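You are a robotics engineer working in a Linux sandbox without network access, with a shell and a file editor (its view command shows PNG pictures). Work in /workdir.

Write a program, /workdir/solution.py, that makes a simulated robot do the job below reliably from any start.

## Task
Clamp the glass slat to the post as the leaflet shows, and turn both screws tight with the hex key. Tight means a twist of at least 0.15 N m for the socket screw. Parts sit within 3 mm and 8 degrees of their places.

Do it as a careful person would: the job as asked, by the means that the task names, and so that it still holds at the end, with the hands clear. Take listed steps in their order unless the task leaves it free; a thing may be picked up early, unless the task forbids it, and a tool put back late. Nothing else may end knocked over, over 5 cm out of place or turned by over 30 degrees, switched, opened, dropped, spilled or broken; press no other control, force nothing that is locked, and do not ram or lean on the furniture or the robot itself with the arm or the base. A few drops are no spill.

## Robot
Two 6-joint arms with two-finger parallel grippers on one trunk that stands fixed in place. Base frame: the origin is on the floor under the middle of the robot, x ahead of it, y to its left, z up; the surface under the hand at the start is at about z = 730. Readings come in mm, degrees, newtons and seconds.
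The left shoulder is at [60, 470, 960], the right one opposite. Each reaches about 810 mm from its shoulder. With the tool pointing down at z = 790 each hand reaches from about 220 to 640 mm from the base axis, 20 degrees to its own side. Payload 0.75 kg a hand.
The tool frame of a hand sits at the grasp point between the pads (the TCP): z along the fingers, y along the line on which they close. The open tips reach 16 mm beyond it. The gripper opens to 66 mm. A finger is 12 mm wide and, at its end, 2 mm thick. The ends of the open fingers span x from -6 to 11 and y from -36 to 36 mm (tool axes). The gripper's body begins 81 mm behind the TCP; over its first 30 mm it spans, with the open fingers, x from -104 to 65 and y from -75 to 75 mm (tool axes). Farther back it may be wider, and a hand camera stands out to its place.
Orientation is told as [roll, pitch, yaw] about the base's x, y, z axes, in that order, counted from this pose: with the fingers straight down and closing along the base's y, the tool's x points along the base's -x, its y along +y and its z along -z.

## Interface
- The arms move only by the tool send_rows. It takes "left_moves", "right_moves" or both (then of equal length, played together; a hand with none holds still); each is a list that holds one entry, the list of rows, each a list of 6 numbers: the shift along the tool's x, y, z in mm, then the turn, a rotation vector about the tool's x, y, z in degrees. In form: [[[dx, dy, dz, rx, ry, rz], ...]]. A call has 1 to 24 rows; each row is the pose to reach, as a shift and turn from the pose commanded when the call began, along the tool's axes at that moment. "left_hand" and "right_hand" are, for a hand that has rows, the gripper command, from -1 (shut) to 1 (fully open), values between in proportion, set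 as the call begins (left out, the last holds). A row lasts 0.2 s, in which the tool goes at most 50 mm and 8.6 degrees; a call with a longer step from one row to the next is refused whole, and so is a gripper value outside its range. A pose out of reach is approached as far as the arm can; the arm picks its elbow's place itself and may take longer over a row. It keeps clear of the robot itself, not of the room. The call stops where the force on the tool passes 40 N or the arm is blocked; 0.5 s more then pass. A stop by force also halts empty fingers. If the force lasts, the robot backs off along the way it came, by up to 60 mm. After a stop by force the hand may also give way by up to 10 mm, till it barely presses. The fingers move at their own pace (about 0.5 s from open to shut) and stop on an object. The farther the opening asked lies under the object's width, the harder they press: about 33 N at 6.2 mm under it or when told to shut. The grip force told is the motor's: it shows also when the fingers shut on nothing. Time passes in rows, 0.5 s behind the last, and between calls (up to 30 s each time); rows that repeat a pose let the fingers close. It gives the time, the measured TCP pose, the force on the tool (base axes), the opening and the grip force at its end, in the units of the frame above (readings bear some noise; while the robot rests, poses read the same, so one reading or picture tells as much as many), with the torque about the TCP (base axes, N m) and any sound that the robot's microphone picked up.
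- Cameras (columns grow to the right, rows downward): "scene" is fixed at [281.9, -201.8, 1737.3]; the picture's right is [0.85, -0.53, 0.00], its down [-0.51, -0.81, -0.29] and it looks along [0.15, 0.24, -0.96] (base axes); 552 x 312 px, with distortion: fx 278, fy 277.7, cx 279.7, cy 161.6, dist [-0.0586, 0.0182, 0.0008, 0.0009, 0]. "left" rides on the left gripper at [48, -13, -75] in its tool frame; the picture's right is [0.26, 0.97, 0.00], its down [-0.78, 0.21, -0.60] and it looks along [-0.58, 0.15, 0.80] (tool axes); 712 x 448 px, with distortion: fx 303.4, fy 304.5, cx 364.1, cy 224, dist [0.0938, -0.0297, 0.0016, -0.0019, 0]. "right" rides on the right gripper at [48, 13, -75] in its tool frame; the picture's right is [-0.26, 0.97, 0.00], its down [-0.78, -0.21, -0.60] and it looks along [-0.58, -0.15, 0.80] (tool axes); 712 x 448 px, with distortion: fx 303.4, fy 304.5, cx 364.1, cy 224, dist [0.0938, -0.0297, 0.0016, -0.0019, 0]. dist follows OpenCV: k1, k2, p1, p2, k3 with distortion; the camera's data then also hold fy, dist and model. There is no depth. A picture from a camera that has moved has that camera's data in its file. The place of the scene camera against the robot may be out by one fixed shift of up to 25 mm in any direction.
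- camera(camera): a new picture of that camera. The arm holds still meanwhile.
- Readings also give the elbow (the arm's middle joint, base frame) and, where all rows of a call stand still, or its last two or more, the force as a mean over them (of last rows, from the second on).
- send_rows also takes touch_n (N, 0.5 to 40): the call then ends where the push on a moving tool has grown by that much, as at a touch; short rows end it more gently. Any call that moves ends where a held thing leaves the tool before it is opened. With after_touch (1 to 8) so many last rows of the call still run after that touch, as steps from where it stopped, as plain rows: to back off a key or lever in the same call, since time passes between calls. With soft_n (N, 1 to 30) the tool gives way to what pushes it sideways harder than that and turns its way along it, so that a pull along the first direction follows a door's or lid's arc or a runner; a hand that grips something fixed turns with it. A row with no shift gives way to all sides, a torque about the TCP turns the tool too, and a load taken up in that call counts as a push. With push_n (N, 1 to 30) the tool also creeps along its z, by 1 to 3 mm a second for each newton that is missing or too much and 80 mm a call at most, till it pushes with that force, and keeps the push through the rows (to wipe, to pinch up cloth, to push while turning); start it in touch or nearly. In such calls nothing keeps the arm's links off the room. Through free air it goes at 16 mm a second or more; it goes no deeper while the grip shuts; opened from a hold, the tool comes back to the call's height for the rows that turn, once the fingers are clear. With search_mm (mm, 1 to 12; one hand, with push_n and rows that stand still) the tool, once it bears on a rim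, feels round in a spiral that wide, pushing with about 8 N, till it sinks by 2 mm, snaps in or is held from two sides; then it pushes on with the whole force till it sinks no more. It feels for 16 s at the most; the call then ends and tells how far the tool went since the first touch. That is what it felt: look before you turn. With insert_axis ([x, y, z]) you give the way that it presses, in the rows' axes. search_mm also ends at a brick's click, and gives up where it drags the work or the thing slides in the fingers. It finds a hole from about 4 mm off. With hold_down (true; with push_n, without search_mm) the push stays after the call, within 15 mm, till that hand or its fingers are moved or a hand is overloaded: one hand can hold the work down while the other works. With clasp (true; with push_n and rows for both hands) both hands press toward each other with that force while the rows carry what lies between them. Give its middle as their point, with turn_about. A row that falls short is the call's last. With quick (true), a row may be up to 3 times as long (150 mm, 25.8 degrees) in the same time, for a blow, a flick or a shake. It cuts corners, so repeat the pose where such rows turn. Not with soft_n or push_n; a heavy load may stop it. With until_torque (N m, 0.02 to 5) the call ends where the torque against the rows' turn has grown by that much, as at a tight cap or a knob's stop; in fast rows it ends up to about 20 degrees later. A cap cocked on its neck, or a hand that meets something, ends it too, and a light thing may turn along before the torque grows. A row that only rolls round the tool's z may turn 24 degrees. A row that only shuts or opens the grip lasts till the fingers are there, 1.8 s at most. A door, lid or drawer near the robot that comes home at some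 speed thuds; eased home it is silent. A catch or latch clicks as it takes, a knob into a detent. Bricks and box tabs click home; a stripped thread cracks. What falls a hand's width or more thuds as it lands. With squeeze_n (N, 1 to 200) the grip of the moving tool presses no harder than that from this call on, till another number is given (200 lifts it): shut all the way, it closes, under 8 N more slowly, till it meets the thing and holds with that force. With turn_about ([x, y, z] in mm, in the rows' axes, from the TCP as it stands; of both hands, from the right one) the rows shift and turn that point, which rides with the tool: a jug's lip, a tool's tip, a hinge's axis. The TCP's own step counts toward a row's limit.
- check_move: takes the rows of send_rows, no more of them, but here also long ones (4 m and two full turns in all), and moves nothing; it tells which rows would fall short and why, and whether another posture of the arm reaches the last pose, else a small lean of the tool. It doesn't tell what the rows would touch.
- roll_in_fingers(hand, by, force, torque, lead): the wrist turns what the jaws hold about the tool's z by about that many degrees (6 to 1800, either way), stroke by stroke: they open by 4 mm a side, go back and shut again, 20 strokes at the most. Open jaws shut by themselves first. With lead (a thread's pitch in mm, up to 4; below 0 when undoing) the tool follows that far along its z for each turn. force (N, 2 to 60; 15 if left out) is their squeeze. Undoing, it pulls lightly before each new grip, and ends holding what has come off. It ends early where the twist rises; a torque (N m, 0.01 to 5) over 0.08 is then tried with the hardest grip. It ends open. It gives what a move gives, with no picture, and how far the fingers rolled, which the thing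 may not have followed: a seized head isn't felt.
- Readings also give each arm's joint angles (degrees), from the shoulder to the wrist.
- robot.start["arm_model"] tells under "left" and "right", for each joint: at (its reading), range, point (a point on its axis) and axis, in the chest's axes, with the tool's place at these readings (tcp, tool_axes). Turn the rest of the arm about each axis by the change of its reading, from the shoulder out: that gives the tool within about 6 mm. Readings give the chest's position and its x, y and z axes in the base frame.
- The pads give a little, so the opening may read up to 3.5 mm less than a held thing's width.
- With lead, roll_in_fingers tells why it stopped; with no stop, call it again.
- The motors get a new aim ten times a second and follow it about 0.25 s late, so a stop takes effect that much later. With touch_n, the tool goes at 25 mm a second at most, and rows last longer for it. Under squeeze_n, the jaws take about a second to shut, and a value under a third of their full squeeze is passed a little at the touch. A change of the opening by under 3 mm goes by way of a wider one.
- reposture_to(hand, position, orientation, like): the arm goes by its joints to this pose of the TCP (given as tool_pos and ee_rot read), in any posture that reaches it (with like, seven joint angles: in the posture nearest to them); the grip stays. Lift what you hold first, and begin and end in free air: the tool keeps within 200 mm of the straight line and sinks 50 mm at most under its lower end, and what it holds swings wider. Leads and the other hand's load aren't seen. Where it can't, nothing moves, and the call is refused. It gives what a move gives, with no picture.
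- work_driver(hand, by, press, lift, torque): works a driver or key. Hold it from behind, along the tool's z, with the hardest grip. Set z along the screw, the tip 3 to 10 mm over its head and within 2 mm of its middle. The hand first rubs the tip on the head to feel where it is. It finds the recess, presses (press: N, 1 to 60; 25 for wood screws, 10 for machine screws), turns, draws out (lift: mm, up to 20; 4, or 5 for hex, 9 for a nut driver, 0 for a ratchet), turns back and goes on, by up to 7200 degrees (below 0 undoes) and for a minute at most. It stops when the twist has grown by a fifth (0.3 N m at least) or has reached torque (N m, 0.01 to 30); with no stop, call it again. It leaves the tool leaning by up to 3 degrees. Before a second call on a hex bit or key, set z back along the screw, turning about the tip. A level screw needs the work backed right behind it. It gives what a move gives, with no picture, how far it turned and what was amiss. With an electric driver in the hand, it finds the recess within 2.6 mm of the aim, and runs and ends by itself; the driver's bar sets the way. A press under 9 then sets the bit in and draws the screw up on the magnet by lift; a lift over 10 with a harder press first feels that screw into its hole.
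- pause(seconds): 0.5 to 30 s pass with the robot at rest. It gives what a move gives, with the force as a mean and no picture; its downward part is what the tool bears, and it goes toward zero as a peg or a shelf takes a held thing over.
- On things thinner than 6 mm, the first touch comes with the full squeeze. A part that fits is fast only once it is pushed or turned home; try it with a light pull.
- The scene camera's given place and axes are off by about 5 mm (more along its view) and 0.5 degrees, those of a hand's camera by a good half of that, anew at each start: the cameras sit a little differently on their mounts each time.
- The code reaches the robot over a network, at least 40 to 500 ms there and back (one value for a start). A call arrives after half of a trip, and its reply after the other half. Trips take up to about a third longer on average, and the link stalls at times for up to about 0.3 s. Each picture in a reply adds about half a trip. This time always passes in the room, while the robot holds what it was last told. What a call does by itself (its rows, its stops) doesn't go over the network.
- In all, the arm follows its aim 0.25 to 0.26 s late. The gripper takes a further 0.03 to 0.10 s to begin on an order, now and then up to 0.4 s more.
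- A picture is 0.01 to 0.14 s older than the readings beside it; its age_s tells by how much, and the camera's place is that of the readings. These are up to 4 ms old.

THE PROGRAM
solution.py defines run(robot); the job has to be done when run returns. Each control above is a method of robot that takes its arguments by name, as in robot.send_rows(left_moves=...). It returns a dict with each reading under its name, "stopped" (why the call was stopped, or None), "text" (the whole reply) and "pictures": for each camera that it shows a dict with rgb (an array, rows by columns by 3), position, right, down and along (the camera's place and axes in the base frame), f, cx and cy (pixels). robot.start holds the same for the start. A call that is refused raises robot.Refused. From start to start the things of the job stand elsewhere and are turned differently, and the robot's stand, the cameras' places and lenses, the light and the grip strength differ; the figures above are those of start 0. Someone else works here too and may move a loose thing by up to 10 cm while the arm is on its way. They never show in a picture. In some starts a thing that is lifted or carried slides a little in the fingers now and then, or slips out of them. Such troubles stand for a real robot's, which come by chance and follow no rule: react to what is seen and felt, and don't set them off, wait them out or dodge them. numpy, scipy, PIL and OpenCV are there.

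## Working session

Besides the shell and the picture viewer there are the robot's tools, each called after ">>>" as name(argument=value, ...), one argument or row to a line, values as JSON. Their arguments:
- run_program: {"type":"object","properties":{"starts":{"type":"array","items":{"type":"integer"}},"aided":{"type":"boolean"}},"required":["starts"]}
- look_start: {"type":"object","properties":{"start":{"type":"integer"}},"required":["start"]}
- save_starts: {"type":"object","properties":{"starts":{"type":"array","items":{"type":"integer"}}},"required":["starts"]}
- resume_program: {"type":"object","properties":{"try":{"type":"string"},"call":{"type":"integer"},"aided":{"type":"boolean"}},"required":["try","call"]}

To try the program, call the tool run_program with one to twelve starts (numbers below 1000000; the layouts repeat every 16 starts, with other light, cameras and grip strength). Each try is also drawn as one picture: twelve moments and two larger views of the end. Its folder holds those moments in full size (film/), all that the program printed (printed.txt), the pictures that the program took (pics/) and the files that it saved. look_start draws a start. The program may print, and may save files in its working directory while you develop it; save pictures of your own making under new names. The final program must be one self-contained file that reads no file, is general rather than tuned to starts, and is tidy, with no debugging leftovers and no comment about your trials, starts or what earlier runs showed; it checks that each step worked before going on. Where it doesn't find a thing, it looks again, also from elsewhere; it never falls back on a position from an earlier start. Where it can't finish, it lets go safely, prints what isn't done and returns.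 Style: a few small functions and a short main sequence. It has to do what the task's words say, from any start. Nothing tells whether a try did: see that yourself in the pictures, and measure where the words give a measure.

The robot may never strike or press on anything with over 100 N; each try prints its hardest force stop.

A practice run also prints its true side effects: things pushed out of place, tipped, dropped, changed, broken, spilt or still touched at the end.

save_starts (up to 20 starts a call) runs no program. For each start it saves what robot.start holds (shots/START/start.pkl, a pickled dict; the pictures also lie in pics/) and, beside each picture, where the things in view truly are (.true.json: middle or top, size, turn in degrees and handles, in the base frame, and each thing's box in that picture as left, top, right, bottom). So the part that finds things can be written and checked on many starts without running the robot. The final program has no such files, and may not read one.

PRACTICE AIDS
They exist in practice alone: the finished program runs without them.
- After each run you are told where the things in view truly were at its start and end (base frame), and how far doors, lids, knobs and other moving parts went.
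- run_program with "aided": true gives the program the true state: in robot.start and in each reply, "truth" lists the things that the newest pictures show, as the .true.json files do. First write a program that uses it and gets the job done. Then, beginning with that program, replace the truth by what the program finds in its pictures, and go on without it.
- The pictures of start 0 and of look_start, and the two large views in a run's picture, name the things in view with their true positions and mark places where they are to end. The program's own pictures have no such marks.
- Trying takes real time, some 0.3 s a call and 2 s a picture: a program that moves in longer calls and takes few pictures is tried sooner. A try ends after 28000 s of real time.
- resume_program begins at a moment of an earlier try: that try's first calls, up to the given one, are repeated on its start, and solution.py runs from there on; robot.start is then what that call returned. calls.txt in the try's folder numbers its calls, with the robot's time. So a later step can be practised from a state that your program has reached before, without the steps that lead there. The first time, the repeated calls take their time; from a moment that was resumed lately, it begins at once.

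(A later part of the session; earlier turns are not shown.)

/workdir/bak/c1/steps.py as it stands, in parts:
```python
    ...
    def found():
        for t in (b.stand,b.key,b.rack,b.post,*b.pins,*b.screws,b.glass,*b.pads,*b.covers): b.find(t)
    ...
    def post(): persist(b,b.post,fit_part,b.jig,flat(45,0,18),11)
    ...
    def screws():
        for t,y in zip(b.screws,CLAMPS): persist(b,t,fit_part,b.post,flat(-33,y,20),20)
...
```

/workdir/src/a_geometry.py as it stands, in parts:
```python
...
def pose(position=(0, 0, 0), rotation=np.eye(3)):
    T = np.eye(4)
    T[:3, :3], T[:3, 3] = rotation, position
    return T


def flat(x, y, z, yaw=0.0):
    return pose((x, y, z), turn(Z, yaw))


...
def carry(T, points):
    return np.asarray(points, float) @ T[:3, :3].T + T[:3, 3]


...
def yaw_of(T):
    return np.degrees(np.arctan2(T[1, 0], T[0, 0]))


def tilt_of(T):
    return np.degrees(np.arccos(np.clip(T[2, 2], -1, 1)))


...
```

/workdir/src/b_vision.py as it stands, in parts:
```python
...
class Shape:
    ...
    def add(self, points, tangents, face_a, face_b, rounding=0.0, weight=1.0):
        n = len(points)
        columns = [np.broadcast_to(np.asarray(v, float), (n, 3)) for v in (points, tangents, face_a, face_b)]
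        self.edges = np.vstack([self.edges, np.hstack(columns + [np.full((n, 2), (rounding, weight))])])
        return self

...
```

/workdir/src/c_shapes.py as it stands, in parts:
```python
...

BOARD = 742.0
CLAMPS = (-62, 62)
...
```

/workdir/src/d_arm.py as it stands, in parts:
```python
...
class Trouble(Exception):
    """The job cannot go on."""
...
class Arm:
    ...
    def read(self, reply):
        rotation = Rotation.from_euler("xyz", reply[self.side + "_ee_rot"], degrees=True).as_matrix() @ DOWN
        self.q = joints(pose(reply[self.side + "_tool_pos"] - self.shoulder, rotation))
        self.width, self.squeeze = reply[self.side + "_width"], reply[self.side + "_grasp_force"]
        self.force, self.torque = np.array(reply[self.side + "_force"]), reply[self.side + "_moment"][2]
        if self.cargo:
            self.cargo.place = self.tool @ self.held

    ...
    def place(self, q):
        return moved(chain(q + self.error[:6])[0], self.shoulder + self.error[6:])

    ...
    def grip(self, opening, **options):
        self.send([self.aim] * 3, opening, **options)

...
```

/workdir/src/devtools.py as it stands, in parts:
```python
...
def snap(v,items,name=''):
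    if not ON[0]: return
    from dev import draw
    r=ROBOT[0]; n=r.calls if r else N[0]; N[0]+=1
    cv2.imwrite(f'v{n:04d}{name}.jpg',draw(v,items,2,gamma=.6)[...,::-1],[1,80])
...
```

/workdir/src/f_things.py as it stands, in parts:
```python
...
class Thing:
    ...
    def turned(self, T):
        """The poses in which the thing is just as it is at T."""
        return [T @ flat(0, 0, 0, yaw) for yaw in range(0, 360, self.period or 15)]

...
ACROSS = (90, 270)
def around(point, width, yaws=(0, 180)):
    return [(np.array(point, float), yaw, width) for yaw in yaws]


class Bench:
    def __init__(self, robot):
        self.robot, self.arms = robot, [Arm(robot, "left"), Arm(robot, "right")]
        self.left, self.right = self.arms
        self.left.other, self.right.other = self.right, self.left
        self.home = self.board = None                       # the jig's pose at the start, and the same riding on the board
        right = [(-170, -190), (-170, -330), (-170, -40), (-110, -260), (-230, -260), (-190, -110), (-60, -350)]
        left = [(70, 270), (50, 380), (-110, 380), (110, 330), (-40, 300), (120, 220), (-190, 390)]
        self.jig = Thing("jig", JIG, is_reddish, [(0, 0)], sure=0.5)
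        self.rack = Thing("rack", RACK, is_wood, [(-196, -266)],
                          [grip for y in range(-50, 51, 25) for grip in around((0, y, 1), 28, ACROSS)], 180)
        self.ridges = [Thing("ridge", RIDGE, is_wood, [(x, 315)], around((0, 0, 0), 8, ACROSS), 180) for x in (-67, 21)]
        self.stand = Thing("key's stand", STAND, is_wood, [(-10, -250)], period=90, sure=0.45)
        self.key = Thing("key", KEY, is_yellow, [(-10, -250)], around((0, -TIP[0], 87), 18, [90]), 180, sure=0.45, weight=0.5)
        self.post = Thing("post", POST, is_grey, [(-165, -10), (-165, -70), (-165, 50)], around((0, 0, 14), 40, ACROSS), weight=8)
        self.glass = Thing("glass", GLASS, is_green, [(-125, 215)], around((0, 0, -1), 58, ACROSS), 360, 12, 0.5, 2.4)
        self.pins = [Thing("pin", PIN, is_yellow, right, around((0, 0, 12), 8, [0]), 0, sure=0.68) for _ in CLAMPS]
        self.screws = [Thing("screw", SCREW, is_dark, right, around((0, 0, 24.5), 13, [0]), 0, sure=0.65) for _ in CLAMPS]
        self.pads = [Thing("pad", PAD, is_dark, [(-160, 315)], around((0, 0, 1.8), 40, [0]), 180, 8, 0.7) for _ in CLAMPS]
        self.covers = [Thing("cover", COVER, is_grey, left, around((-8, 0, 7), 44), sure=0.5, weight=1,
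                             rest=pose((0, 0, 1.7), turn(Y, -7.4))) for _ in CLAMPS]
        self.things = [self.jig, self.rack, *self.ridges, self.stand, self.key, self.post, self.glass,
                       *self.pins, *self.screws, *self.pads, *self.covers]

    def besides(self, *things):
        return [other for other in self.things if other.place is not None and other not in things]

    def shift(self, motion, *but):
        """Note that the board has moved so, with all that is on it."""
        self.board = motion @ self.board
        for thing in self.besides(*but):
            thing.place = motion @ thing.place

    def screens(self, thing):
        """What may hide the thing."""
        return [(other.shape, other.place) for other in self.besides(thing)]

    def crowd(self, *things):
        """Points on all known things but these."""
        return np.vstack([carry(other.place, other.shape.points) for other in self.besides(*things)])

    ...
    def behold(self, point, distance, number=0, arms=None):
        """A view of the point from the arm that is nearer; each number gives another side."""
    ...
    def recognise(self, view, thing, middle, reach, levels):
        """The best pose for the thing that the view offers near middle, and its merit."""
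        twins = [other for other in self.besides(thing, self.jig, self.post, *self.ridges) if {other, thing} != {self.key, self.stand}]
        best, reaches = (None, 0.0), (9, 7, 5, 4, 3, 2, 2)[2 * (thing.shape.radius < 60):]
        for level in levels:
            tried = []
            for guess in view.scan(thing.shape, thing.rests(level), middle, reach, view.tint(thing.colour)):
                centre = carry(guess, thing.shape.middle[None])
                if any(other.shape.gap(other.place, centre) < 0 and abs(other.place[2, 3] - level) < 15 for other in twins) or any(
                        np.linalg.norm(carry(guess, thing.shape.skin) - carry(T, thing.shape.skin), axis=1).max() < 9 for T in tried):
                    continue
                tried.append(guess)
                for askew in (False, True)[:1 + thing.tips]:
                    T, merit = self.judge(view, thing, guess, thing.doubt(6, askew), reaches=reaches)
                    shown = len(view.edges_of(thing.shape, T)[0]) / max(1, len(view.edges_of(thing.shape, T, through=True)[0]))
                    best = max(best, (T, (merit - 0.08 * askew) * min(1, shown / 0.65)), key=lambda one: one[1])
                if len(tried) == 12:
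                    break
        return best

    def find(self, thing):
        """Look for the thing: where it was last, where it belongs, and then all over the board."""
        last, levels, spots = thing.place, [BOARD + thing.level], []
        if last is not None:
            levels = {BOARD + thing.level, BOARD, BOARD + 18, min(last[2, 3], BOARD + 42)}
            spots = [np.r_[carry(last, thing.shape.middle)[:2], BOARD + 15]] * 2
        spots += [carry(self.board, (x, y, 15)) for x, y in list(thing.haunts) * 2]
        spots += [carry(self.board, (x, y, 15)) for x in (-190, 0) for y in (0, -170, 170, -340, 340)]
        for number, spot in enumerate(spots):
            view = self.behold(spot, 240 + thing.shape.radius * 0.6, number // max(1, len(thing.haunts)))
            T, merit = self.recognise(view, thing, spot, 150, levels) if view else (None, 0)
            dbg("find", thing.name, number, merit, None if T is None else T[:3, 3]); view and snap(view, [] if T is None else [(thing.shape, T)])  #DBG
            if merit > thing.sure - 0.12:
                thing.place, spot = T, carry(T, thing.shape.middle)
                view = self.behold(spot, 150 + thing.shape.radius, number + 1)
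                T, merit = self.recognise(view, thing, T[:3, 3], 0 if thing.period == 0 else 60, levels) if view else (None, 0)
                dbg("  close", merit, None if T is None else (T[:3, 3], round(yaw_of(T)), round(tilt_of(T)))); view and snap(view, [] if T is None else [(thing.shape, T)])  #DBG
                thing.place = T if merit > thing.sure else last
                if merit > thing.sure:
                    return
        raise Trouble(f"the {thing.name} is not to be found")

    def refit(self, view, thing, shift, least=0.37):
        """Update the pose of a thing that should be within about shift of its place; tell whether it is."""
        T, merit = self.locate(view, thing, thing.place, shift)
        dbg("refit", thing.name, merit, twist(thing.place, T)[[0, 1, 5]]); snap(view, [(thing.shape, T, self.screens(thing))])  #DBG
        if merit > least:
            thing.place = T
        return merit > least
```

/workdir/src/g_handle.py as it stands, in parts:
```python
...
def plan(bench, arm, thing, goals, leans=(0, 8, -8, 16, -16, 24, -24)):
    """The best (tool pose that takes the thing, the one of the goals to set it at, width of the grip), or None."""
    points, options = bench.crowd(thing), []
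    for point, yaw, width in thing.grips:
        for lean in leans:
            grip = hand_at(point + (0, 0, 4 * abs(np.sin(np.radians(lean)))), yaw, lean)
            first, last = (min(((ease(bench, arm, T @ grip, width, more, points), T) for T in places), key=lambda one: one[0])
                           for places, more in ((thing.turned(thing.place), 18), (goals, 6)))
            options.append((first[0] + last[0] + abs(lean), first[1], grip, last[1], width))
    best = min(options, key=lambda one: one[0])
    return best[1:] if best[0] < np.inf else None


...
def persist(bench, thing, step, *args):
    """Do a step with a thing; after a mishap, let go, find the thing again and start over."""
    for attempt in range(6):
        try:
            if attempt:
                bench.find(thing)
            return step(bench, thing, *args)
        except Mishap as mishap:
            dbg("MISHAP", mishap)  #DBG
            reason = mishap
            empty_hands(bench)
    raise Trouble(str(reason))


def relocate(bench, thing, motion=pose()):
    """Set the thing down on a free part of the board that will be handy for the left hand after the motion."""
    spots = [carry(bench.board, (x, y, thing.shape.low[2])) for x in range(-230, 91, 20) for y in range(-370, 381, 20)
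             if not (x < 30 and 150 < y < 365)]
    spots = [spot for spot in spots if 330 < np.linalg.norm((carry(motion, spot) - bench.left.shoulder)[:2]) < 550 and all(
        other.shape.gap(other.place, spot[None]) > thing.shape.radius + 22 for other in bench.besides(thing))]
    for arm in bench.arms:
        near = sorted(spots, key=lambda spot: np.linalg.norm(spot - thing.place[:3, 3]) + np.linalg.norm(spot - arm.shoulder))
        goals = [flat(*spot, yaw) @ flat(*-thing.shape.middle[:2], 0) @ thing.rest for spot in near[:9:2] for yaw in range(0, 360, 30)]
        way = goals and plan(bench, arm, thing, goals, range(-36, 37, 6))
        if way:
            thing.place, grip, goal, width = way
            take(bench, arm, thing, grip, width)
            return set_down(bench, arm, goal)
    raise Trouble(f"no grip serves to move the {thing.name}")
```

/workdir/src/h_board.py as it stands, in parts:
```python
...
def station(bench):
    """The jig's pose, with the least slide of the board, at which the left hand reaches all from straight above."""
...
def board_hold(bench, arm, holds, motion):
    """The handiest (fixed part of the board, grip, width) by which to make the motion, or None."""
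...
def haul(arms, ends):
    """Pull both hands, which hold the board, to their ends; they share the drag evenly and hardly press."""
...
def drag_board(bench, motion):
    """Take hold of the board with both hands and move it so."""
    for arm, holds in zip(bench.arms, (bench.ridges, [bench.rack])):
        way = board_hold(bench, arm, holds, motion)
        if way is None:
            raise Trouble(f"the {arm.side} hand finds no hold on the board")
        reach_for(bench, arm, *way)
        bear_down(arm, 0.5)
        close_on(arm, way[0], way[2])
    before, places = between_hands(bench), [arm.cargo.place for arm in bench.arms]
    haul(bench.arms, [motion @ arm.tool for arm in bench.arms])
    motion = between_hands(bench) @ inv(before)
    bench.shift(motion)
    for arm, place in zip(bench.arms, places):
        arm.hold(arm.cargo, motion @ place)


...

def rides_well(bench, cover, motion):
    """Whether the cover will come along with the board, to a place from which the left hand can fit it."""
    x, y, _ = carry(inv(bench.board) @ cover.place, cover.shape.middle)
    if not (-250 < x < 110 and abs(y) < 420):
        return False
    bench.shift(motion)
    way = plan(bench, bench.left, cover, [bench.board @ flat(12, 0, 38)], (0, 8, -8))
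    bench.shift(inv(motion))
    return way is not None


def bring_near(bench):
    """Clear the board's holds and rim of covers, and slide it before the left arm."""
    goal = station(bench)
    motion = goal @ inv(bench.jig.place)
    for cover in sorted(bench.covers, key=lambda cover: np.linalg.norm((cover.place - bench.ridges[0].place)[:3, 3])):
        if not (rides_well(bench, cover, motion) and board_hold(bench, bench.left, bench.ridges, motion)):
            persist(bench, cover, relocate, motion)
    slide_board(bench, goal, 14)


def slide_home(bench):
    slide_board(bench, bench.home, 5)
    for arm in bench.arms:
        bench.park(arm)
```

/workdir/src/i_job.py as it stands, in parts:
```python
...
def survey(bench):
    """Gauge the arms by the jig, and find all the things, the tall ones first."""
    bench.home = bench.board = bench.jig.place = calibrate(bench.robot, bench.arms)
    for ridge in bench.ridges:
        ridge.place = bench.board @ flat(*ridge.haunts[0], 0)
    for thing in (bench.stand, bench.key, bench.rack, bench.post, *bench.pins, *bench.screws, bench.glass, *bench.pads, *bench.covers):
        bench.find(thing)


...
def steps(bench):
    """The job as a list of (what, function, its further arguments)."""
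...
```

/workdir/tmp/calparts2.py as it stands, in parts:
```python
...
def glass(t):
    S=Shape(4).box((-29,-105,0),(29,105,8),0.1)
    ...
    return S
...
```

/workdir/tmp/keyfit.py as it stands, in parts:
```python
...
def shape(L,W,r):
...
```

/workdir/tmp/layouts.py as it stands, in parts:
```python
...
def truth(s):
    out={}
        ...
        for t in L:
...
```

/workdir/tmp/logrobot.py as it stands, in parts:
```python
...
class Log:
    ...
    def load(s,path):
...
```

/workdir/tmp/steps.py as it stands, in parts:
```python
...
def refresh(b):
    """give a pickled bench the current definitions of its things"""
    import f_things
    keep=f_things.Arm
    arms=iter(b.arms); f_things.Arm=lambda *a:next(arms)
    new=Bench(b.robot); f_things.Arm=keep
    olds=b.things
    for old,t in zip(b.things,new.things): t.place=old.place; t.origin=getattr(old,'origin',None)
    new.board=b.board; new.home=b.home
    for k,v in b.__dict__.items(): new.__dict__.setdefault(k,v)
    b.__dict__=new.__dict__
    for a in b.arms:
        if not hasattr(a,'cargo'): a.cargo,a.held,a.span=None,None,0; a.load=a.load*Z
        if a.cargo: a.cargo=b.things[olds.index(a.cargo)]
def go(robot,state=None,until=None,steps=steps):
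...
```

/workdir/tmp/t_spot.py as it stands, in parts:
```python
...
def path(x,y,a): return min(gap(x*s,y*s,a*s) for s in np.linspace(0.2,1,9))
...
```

```bash
cd /workdir; cat > tmp/dry.py <<'E'
import sys,pickle,time; sys.path[:0]=['/workdir/tmp','/workdir/src']
from layouts import truth
from i_job import *
import g_handle,h_board,i_job
np.set_printoptions(suppress=True,precision=0,linewidth=200)
class R: pass
def make(s):
    r=R(); r.start=pickle.load(open(f'/workdir/shots/{s}/start.pkl','rb')); b=Bench(r); T=truth(s)
    by=lambda n:[t for t in T if n in t['name']]
    j=by('jig')[0]; b.home=b.board=b.jig.place=flat(*j['centre'][:2],BOARD,j['yaw']+90)
    for t in (*b.ridges,b.rack,b.stand): t.place=b.board@flat(*t.haunts[0],0)
    k=by('hex key')[0]; b.key.place=flat(*k['centre'][:2],BOARD,k['yaw']+90)
    p=by('clamp post')[0]; b.post.place=flat(*p['centre'][:2],BOARD,p['yaw']+90)@flat(29,0,0)
    g=by('glass')[0]; b.glass.place=flat(*g['centre'][:2],BOARD+12,g['yaw']+90)
    for th,t in zip(b.pins,by('pin')): th.place=flat(*t['centre'][:2],BOARD)
    for th,t in zip(b.screws,by('screw')): th.place=flat(*t['centre'][:2],BOARD)
    for th,t in zip(b.pads,by('rubber pad')): th.place=flat(*t['centre'][:2],BOARD+8,t['yaw']+90)
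    for th,t in zip(b.covers,by('cover')): th.place=flat(*t['centre'][:2],t['centre'][2]-9,t['yaw']+90)@flat(16.5,0,0)@th.rest
    return b
def lean(grip): return round(tilt_of(grip@pose((0,0,0),DOWN)))
if __name__=='__main__':
  def take(b,arm,th,grip,w,*a): out.append(f'take({arm.side[0]},{th.name},{th.place[:2,3]},lean {lean(grip)})'); arm.cargo=th
  def set_down(b,arm,goal): out.append(f'->{goal[:2,3]}'); arm.cargo.place=goal; arm.cargo=None
  g_handle.take=take; g_handle.set_down=set_down
  def slide_board(b,goal,l):
    m=goal@inv(b.jig.place)
    for arm,holds in zip(b.arms,(b.ridges,[b.rack])):
        w=board_hold(b,arm,holds,m); out.append(f'{arm.side[0]}:{w and lean(w[1])}')
    b.shift(m); out.append(f'jig{goal[:2,3]}')
  h_board.slide_board=slide_board
  for s in map(int,sys.argv[1:]):
    b=make(s); out=[]; t0=time.time()
    if any(t.place is None for t in b.things): print(s,'missing',[t.name for t in b.things if t.place is None]); continue
    try:
        bring_near(b)
        for what,f,th,*a in steps(b)[2:12]:
            _,base,where,mouth=a
            way=plan(b,b.left,th,th.turned(base.place@where))
            if way is None: out.append('NONE:'+th.name+str(th.place[:2,3])); th.place=base.place@where
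            else:
                if lean(way[1]): out.append(f'{th.name}:{lean(way[1])}')
                th.place=way[2]
        way=plan(b,b.left,b.key,[b.screws[0].place@flat(0,0,34,y) for y in range(0,360,15)],[0]); out.append('key' if way else 'NOKEY')
        slide_board(b,b.home,5)
    except Trouble as e: out.append('TROUBLE '+str(e))
    print(s,*out,round(time.time()-t0,1),flush=True)
E
(python3 tmp/dry.py 0 1 2 3 4 5 6 7 > tmp/o1.txt 2>&1 &  python3 tmp/dry.py 8 9 10 11 12 13 14 15 > tmp/o2.txt 2>&1; wait); cat tmp/o1.txt tmp/o2.txt
```

```text
0 l:0 r:0 jig[502. 350.] pad:16 screw:8 key l:0 r:0 jig[533.  10.] 1.9
1 l:0 r:0 jig[502. 350.] cover:8 key l:0 r:0 jig[533. -40.] 1.9
2 l:20 r:0 jig[502. 350.] key l:0 r:0 jig[533. -40.] 1.9
3 take(l,cover,[740. 285.],lean 30) ->[690. 220.] l:0 r:0 jig[502. 350.] NONE:cover[471. 735.] key l:0 r:0 jig[583.  10.] 3.8
4 l:10 r:0 jig[502. 350.] cover:16 key l:0 r:0 jig[583. -90.] 2.1
5 l:0 r:0 jig[502. 350.] key l:0 r:0 jig[583.  10.] 1.9
6 l:0 r:0 jig[502. 350.] pin:8 cover:8 key l:0 r:0 jig[583.  60.] 1.9
7 take(l,cover,[617. 190.],lean 30) ->[569. 178.] l:0 r:0 jig[502. 350.] key l:0 r:0 jig[533. -40.] 2.9
8 l:0 r:0 jig[502. 350.] pin:8 pin:8 key l:0 r:0 jig[583.  10.] 1.9
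9 TROUBLE no grip serves to move the cover 2.3
10 l:0 r:10 jig[502. 350.] pin:8 key l:0 r:0 jig[533. -40.] 2.3
11 TROUBLE no grip serves to move the cover 0.1
12 take(l,cover,[670. 311.],lean 36) ->[619. 128.] TROUBLE no grip serves to move the cover 3.5
13 TROUBLE no grip serves to move the cover 0.1
14 l:0 r:0 jig[502. 350.] key l:0 r:0 jig[583.  10.] 2.1
15 l:0 r:0 jig[502. 350.] pin:8 cover:8 key l:0 r:0 jig[ 533. -140.] 2.0
```

```bash
cd /workdir; python3 - <<'E'
import sys; sys.path[:0]=['tmp','src']
from layouts import truth
for s in range(16):
  T=truth(s); j=[t for t in T if 'jig' in t['name']][0]['centre']
  print(s,j[:2],[(t['centre'],[t['centre'][0]-j[0],t['centre'][1]-j[1]],t['yaw'],t['tilt']) for t in T if 'cover' in t['name']])
E
python3 tmp/layouts.py >/dev/null
```

```text
0 [533.0, 10.0] [([495.0, 374.0, 751.0], [-38.0, 364.0], 139.0, 7), ([405.0, 393.0, 751.0], [-128.0, 383.0], -45.0, 7)]
1 [533.0, -40.0] [([504.0, 357.0, 751.0], [-29.0, 397.0], 106.0, 7), ([615.0, 308.0, 751.0], [82.0, 348.0], 69.0, 7)]
2 [533.0, -40.0] [([506.0, 292.0, 751.0], [-27.0, 332.0], -131.0, 7), ([625.0, 215.0, 751.0], [92.0, 255.0], 171.0, 7)]
3 [583.0, 10.0] [([724.0, 283.0, 746.0], [141.0, 273.0], -84.0, 11), ([566.0, 403.0, 751.0], [-17.0, 393.0], 119.0, 7)]
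4 [583.0, -90.0] [([522.0, 218.0, 752.0], [-61.0, 308.0], -99.0, 0), ([659.0, 297.0, 751.0], [76.0, 387.0], 52.0, 7)]
5 [583.0, 10.0] [([627.0, 222.0, 751.0], [44.0, 212.0], -153.0, 7), ([628.0, 391.0, 751.0], [45.0, 381.0], -78.0, 7)]
6 [583.0, 60.0] [([392.0, 458.0, 751.0], [-191.0, 398.0], 131.0, 7), ([678.0, 451.0, 751.0], [95.0, 391.0], -3.0, 7)]
7 [533.0, -40.0] [([632.0, 197.0, 751.0], [99.0, 237.0], 116.0, 7), ([396.0, 358.0, 751.0], [-137.0, 398.0], -168.0, 7)]
8 [583.0, 10.0] [([658.0, 323.0, 751.0], [75.0, 313.0], 136.0, 7), ([663.0, 229.0, 751.0], [80.0, 219.0], 54.0, 7)]
9 [583.0, -40.0] [([600.0, 342.0, 751.0], [17.0, 382.0], -112.0, 7), ([730.0, 238.0, 746.0], [147.0, 278.0], 62.0, 19)]
10 [533.0, -40.0] [([532.0, 372.0, 751.0], [-1.0, 412.0], 39.0, 7), ([582.0, 215.0, 751.0], [49.0, 255.0], 57.0, 7)]
11 [583.0, -90.0] [([700.0, 221.0, 751.0], [117.0, 311.0], 120.0, 7), ([660.0, 107.0, 751.0], [77.0, 197.0], -169.0, 7)]
12 [583.0, -90.0] [([716.0, 206.0, 749.0], [133.0, 296.0], 80.0, 30), ([685.0, 304.0, 751.0], [102.0, 394.0], 63.0, 7)]
13 [583.0, -40.0] [([676.0, 247.0, 751.0], [93.0, 287.0], 161.0, 7), ([691.0, 350.0, 751.0], [108.0, 390.0], 81.0, 8)]
14 [583.0, 10.0] [([655.0, 256.0, 751.0], [72.0, 246.0], 12.0, 7), ([647.0, 350.0, 751.0], [64.0, 340.0], 57.0, 7)]
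15 [533.0, -140.0] [([567.0, 84.0, 751.0], [34.0, 224.0], 115.0, 7), ([595.0, 240.0, 751.0], [62.0, 380.0], 158.0, 7)]
```

View /workdir/tmp/a.png

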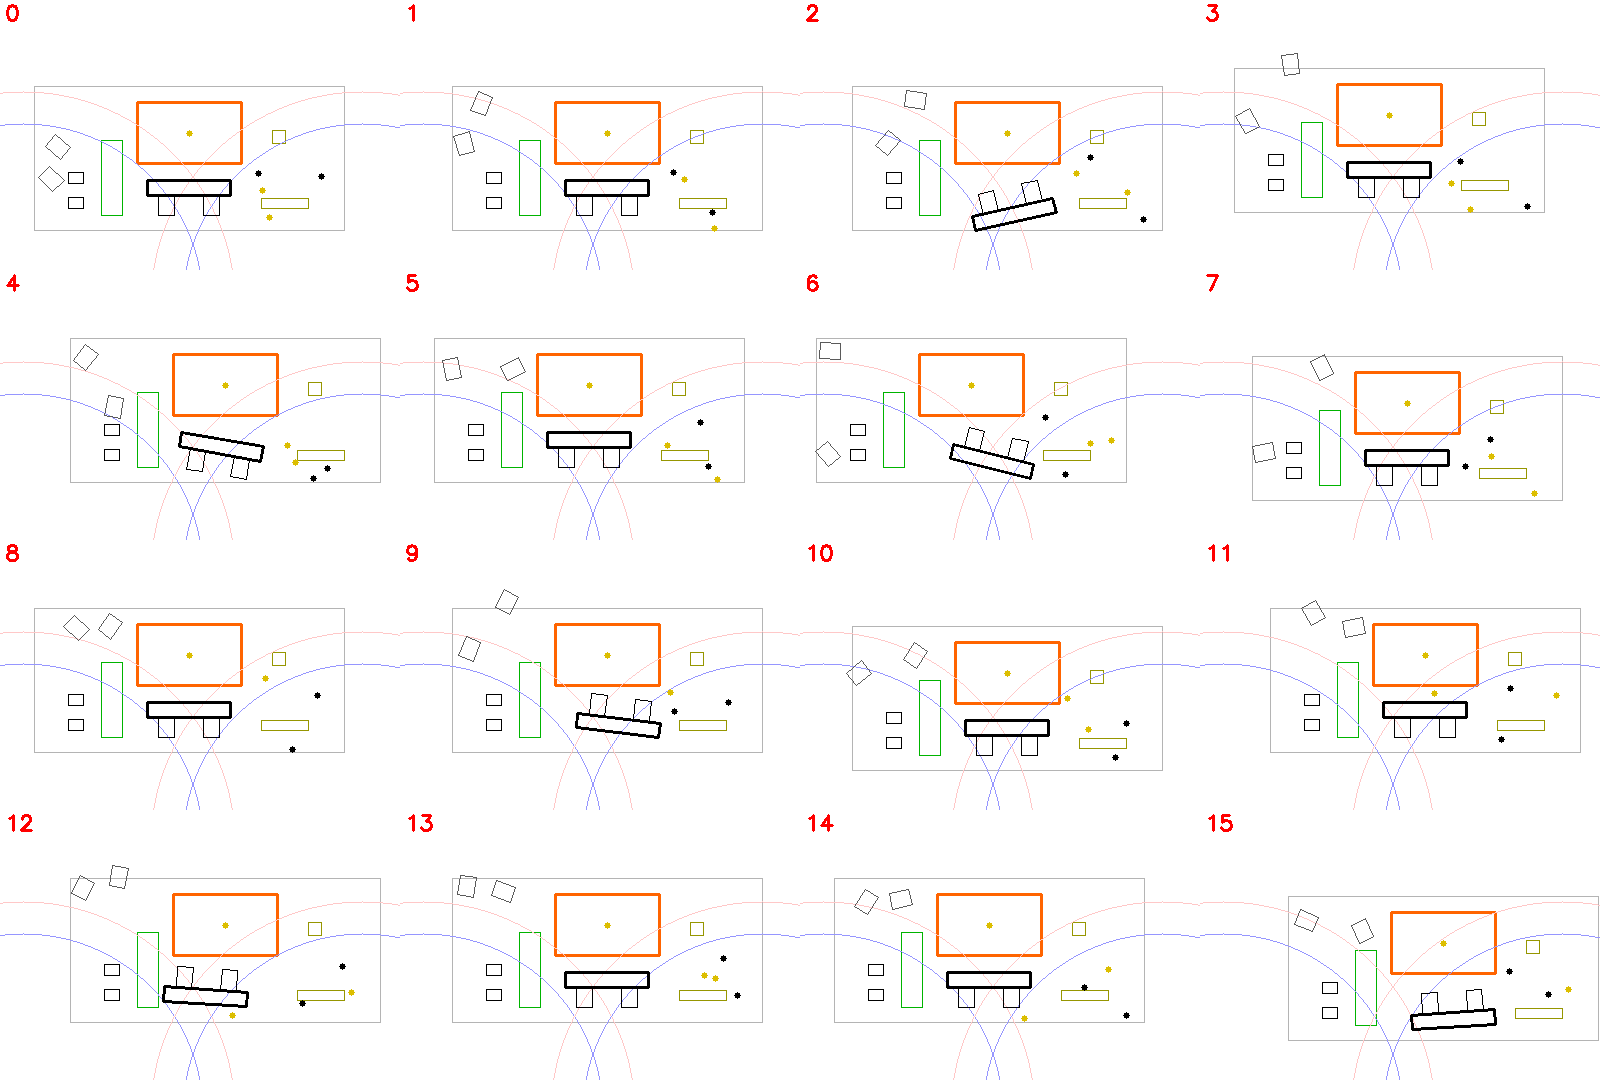

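```bash
cd /workdir; ls -d runs/*_start{3,9,11,12,13} 2>/dev/null | tr '\n' ' '; echo; ls runs/*/state*found* | tr '\n' ' '; echo; for s in 3 9 11 12 13; do for f in runs/*_start$s/dbg.txt; do grep -A1 "find cover" $f | grep close | sed "s|^|$f |"; done; done | cut -c1-200
```

```text
runs/007_start3 runs/014_start11 runs/014_start12 runs/014_start3 runs/014_start9 runs/015_start12 runs/015_start3 runs/016_start12 runs/017_start12 runs/018_start12 runs/019_start12 
runs/015_start12/state_0167_found.pkl runs/015_start3/state_0156_found.pkl runs/015_start6/state_0101_found.pkl runs/021_start0/state_0091_found.pkl runs/021_start2/state_0089_found.pkl 
runs/015_start3/dbg.txt [99]   close 0.33 (array([686.  , 288.15, 737.43]), -170, 11)
runs/015_start3/dbg.txt [103]   close 0.46 (array([553.64, 399.94, 738.36]), -154, 6)
runs/015_start3/dbg.txt [107]   close 0.64 (array([551.01, 401.42, 741.13]), -151, 8)
runs/015_start3/dbg.txt [111]   close 0.27 (array([718.61, 308.84, 736.7 ]), 112, 11)
runs/015_start3/dbg.txt [117]   close 0.33 (array([388.01, 324.98, 738.77]), -176, 12)
runs/015_start3/dbg.txt [119]   close 0 None
runs/015_start3/dbg.txt [123]   close 0.44 (array([748.46, 295.7 , 738.34]), 7, 16)
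runs/015_start3/dbg.txt [125]   close 0 None
runs/015_start3/dbg.txt [129]   close 0.46 (array([390.25, 333.79, 745.99]), -11, 6)
runs/015_start3/dbg.txt [135]   close 0.33 (array([554.33, 428.24, 739.19]), 2, 9)
runs/015_start3/dbg.txt [139]   close 0.31 (array([462.84, 331.1 , 736.09]), -180, 7)
runs/015_start3/dbg.txt [143]   close 0.27 (array([685.73, 275.98, 747.97]), -168, 9)
runs/015_start3/dbg.txt [147]   close 0 None
runs/015_start3/dbg.txt [151]   close 0.38 (array([457.56, 340.97, 759.39]), 0, 10)
runs/015_start3/dbg.txt [156]   close 0.69 (array([403.27, -46.71, 739.8 ]), -179, 5)
runs/015_start12/dbg.txt [105]   close 0.63 (array([684.59, 298.52, 744.33]), 152, 6)
runs/015_start12/dbg.txt [110]   close 0.37 (array([834.94,  60.77, 749.4 ]), 128, 14)
runs/015_start12/dbg.txt [117]   close 0.31 (array([470.94, 210.57, 738.18]), -2, 8)
runs/015_start12/dbg.txt [126]   close 0.42 (array([845.01,  69.81, 751.06]), 128, 18)
runs/015_start12/dbg.txt [131]   close 0.47 (array([401.47, 218.26, 748.65]), -10, 8)
runs/015_start12/dbg.txt [141]   close 0.19 (array([691.22, 186.26, 738.59]), -146, 8)
runs/015_start12/dbg.txt [145]   close 0.4 (array([399.07, 214.06, 740.68]), -21, 5)
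runs/015_start12/dbg.txt [148]   close 0 None
runs/015_start12/dbg.txt [153]   close 0.28 (array([474.62, 216.43, 736.39]), 7, 11)
runs/015_start12/dbg.txt [158]   close 0.45 (array([ 342.49, -121.6 ,  734.53]), -103, 19)
runs/015_start12/dbg.txt [162]   close 0.44 (array([ 362.84, -319.11,  745.47]), 0, 22)
runs/015_start12/dbg.txt [167]   close 0.63 (array([425.32,  16.65, 745.49]), 179, 13)grep: runs/*_start13/dbg.txt: No such file or directory
```

```bash
cd /workdir; mkdir -p bak/c2 && cp src/*.py bak/c2/; python3 - <<'E'
import re
def sub(f,a,b):
    s=open('src/'+f).read(); assert s.count(a)==1,(f,a,s.count(a)); open('src/'+f,'w').write(s.replace(a,b))
sub('c_shapes.py','BOARD = 742.0','TABLE, BOARD = 730.0, 742.0')
sub('f_things.py','left, around((-8, 0, 7), 44), sure=0.5, weight=1,\n                             rest=','left, around((-8, 0, 7), 44) + around((-16.5, 0, 7), 57, ACROSS),\n                             sure=0.5, weight=1, rest=')
sub('f_things.py','''        self.board = motion @ self.board
        for thing in self.besides(*but):
            thing.place = motion @ thing.place
''','''        for thing in self.besides(*but):
            if self.ground(carry(thing.place, thing.shape.middle)) == BOARD:
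                thing.place = motion @ thing.place
        self.board = motion @ self.board

    def ground(self, point):
        """The height of what lies under the point: the board or the table."""
        x, y, _ = carry(inv(self.board), point)
        return BOARD if -270 < x < 130 and abs(y) < 430 else TABLE
''')
sub('f_things.py','''                if any(other.shape.gap''','''                if (level == TABLE) != (self.ground(centre[0]) == TABLE) or any(other.shape.gap''')
a=open('src/f_things.py').read()
i=a.index('    def find(self, thing):'); j=a.index('    def refit(')
a=a[:i]+'''    def search(self, thing, spots, levels):
        """Look for the thing at the spots in turn, and from nearer by where it seems to be; tell whether it is found."""
        last = thing.place
        for number, spot in enumerate(spots):
            side = sum(np.allclose(spot, earlier) for earlier in spots[:number])
            view = self.behold(spot, 240 + thing.shape.radius * 0.6, side)
            T, merit = self.recognise(view, thing, spot, 150, levels) if view else (None, 0)
            dbg("find", thing.name, number, merit, None if T is None else T[:3, 3]); view and snap(view, [] if T is None else [(thing.shape, T)])  #DBG
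            if merit > thing.sure - 0.12:
                thing.place, spot = T, carry(T, thing.shape.middle)
                view = self.behold(spot, 150 + thing.shape.radius, number + 1)
                T, merit = self.recognise(view, thing, T[:3, 3], 0 if thing.period == 0 else 60, levels) if view else (None, 0)
                dbg("  close", merit, None if T is None else (T[:3, 3], round(yaw_of(T)), round(tilt_of(T)))); view and snap(view, [] if T is None else [(thing.shape, T)])  #DBG
                thing.place = T if merit > thing.sure else last
                if merit > thing.sure:
                    return True
        return False

    def haunts(self, thing):
        return [carry(self.board, (x, y, 15)) for x, y in thing.haunts] * 2

    def find(self, thing):
        """Look for the thing: where it was last, where it belongs, and then all over the board and beyond its edge."""
        levels, spots = {BOARD + thing.level}, self.haunts(thing)
        if self.surveyed:
            levels |= {TABLE, BOARD, BOARD + 18}
            spots[:0] = [carry(self.home, (150, y, 0)) for y in (270, 370) * 2 if thing.place is None]
        if thing.place is not None:
            levels.add(np.clip(thing.place[2, 3], BOARD, BOARD + 42))
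            spots[:0] = [np.r_[carry(thing.place, thing.shape.middle)[:2], BOARD + 15]] * 2
        spots += [carry(self.board, (x, y, 15)) for x in (-190, 0, 170) for y in (0, -170, 170, -340, 340)]
        if not self.search(thing, spots, levels):
            raise Trouble(f"the {thing.name} is not to be found")

'''+a[j:]
open('src/f_things.py','w').write(a)
sub('f_things.py','        right = [(-170','        self.surveyed = False\n        right = [(-170')
sub('i_job.py','''*bench.pads, *bench.covers):
        bench.find(thing)
''','''*bench.pads):
        bench.find(thing)
    for cover in bench.covers:                              # one that hangs over the edge is found once the board is gone
        bench.search(cover, bench.haunts(cover), [BOARD])
    bench.surveyed = True
''')
sub('g_handle.py','''            if attempt:
                bench.find''','''            if attempt or thing.place is None:
                bench.find''')
sub('g_handle.py','first[0] + last[0] + abs(lean), first','first[0] + last[0] + abs(lean) + width, first')
sub('g_handle.py','for yaw in range(0, 360, 30)]','for yaw in range(-90, 91, 30)]')
sub('g_handle.py','range(-36, 37, 6)','range(-48, 49, 4)')
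a=open('src/h_board.py').read()
i=a.index('def rides_well'); j=a.index('def slide_home')
a=a[:i]+'''def bring_near(bench):
    """Clear a hold on the board of covers, and slide the board before the left arm."""
    goal = station(bench)
    motion = goal @ inv(bench.jig.place)
    for cover in sorted(set(bench.covers) & set(bench.besides()), key=lambda cover: np.linalg.norm((cover.place - bench.ridges[0].place)[:3, 3])):
        if not board_hold(bench, bench.left, bench.ridges, motion):
            persist(bench, cover, relocate, motion)
    slide_board(bench, goal, 14)


'''+a[j:]
open('src/h_board.py','w').write(a)
sub('h_board.py','''    haul(bench.arms, [motion @ arm.tool for arm in bench.arms])
''','''    legs = [flat(motion[0, 3], 0, 0), motion] if motion[0, 3] < -50 else [motion]      # first from under what overhangs it
    for ends in [[leg @ arm.tool for arm in bench.arms] for leg in legs]:
        haul(bench.arms, ends)
''')
s=open('tmp/dry.py').read()
s=s.replace("        bring_near(b)\n","        bring_near(b)\n        for c in b.covers:\n            if b.ground(c.place[:3,3])==TABLE and b.ground(carry(c.place,c.shape.middle))==TABLE: c.place[2,3]=TABLE+1.7\n")
s=s.replace("            if way is None: out.append('NONE","            if way is None: relocate(b,th); way=plan(b,b.left,th,th.turned(base.place@where))\n            if way is None: out.append('NONE")
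s=s.replace("lean {lean(grip)})","lean {lean(grip)} w{w})")
open('tmp/dry.py','w').write(s)
E
(python3 tmp/dry.py 0 1 2 3 4 5 6 7 > tmp/o1.txt 2>&1 &  python3 tmp/dry.py 8 9 10 11 12 13 14 15 > tmp/o2.txt 2>&1; wait); cat tmp/o1.txt tmp/o2.txt
```

```text
0 l:0 r:0 jig[502. 350.] pad:16 screw:8 key l:0 r:0 jig[533.  10.] 2.5
1 l:0 r:0 jig[502. 350.] cover:8 key l:0 r:0 jig[533. -40.] 2.5
2 l:20 r:0 jig[502. 350.] key l:0 r:0 jig[533. -40.] 2.5
3 l:0 r:0 jig[502. 350.] take(l,cover,[740. 285.],lean 28 w44) ->[346. 248.] take(l,cover,[471. 735.],lean 0 w44) ->[292. 704.] key l:0 r:0 jig[583.  10.] 11.5
4 l:10 r:0 jig[502. 350.] cover:16 key l:0 r:0 jig[583. -90.] 2.4
5 l:0 r:0 jig[502. 350.] key l:0 r:0 jig[583.  10.] 1.9
6 l:0 r:0 jig[502. 350.] pin:8 cover:8 key l:0 r:0 jig[583.  60.] 1.8
7 l:0 r:0 jig[502. 350.] key l:0 r:0 jig[533. -40.] 1.7
8 l:0 r:0 jig[502. 350.] pin:8 pin:8 key l:0 r:0 jig[583.  10.] 2.1
9 l:0 r:0 jig[502. 350.] pin:8 take(l,cover,[715. 246.],lean 40 w44) ->[340. 254.] key l:0 r:0 jig[583. -40.] 5.2
10 l:0 r:10 jig[502. 350.] pin:8 key l:0 r:0 jig[533. -40.] 1.8
11 l:0 r:0 jig[502. 350.] pin:8 cover:16 key l:0 r:0 jig[583. -90.] 1.8
12 l:0 r:0 jig[502. 350.] take(l,cover,[700. 209.],lean 40 w44) ->[340. 254.] cover:24 key l:0 r:0 jig[583. -90.] 5.3
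13 l:0 r:0 jig[502. 350.] cover:16 key l:0 r:0 jig[583. -40.] 1.7
14 l:0 r:0 jig[502. 350.] key l:0 r:0 jig[583.  10.] 1.6
15 l:0 r:0 jig[502. 350.] pin:8 cover:8 key l:0 r:0 jig[ 533. -140.] 1.7
```

```bash
cd /workdir; cat > solution.py <<'E'
import sys; sys.path[:0]=['/workdir/tmp','/workdir/src']
from steps import *
def run(robot): go(robot)
E
sed -i 's/new.board=b.board; new.home=b.home/new.board=b.board; new.home=b.home; new.surveyed=True/' tmp/steps.py
```

```text
(no output)
```

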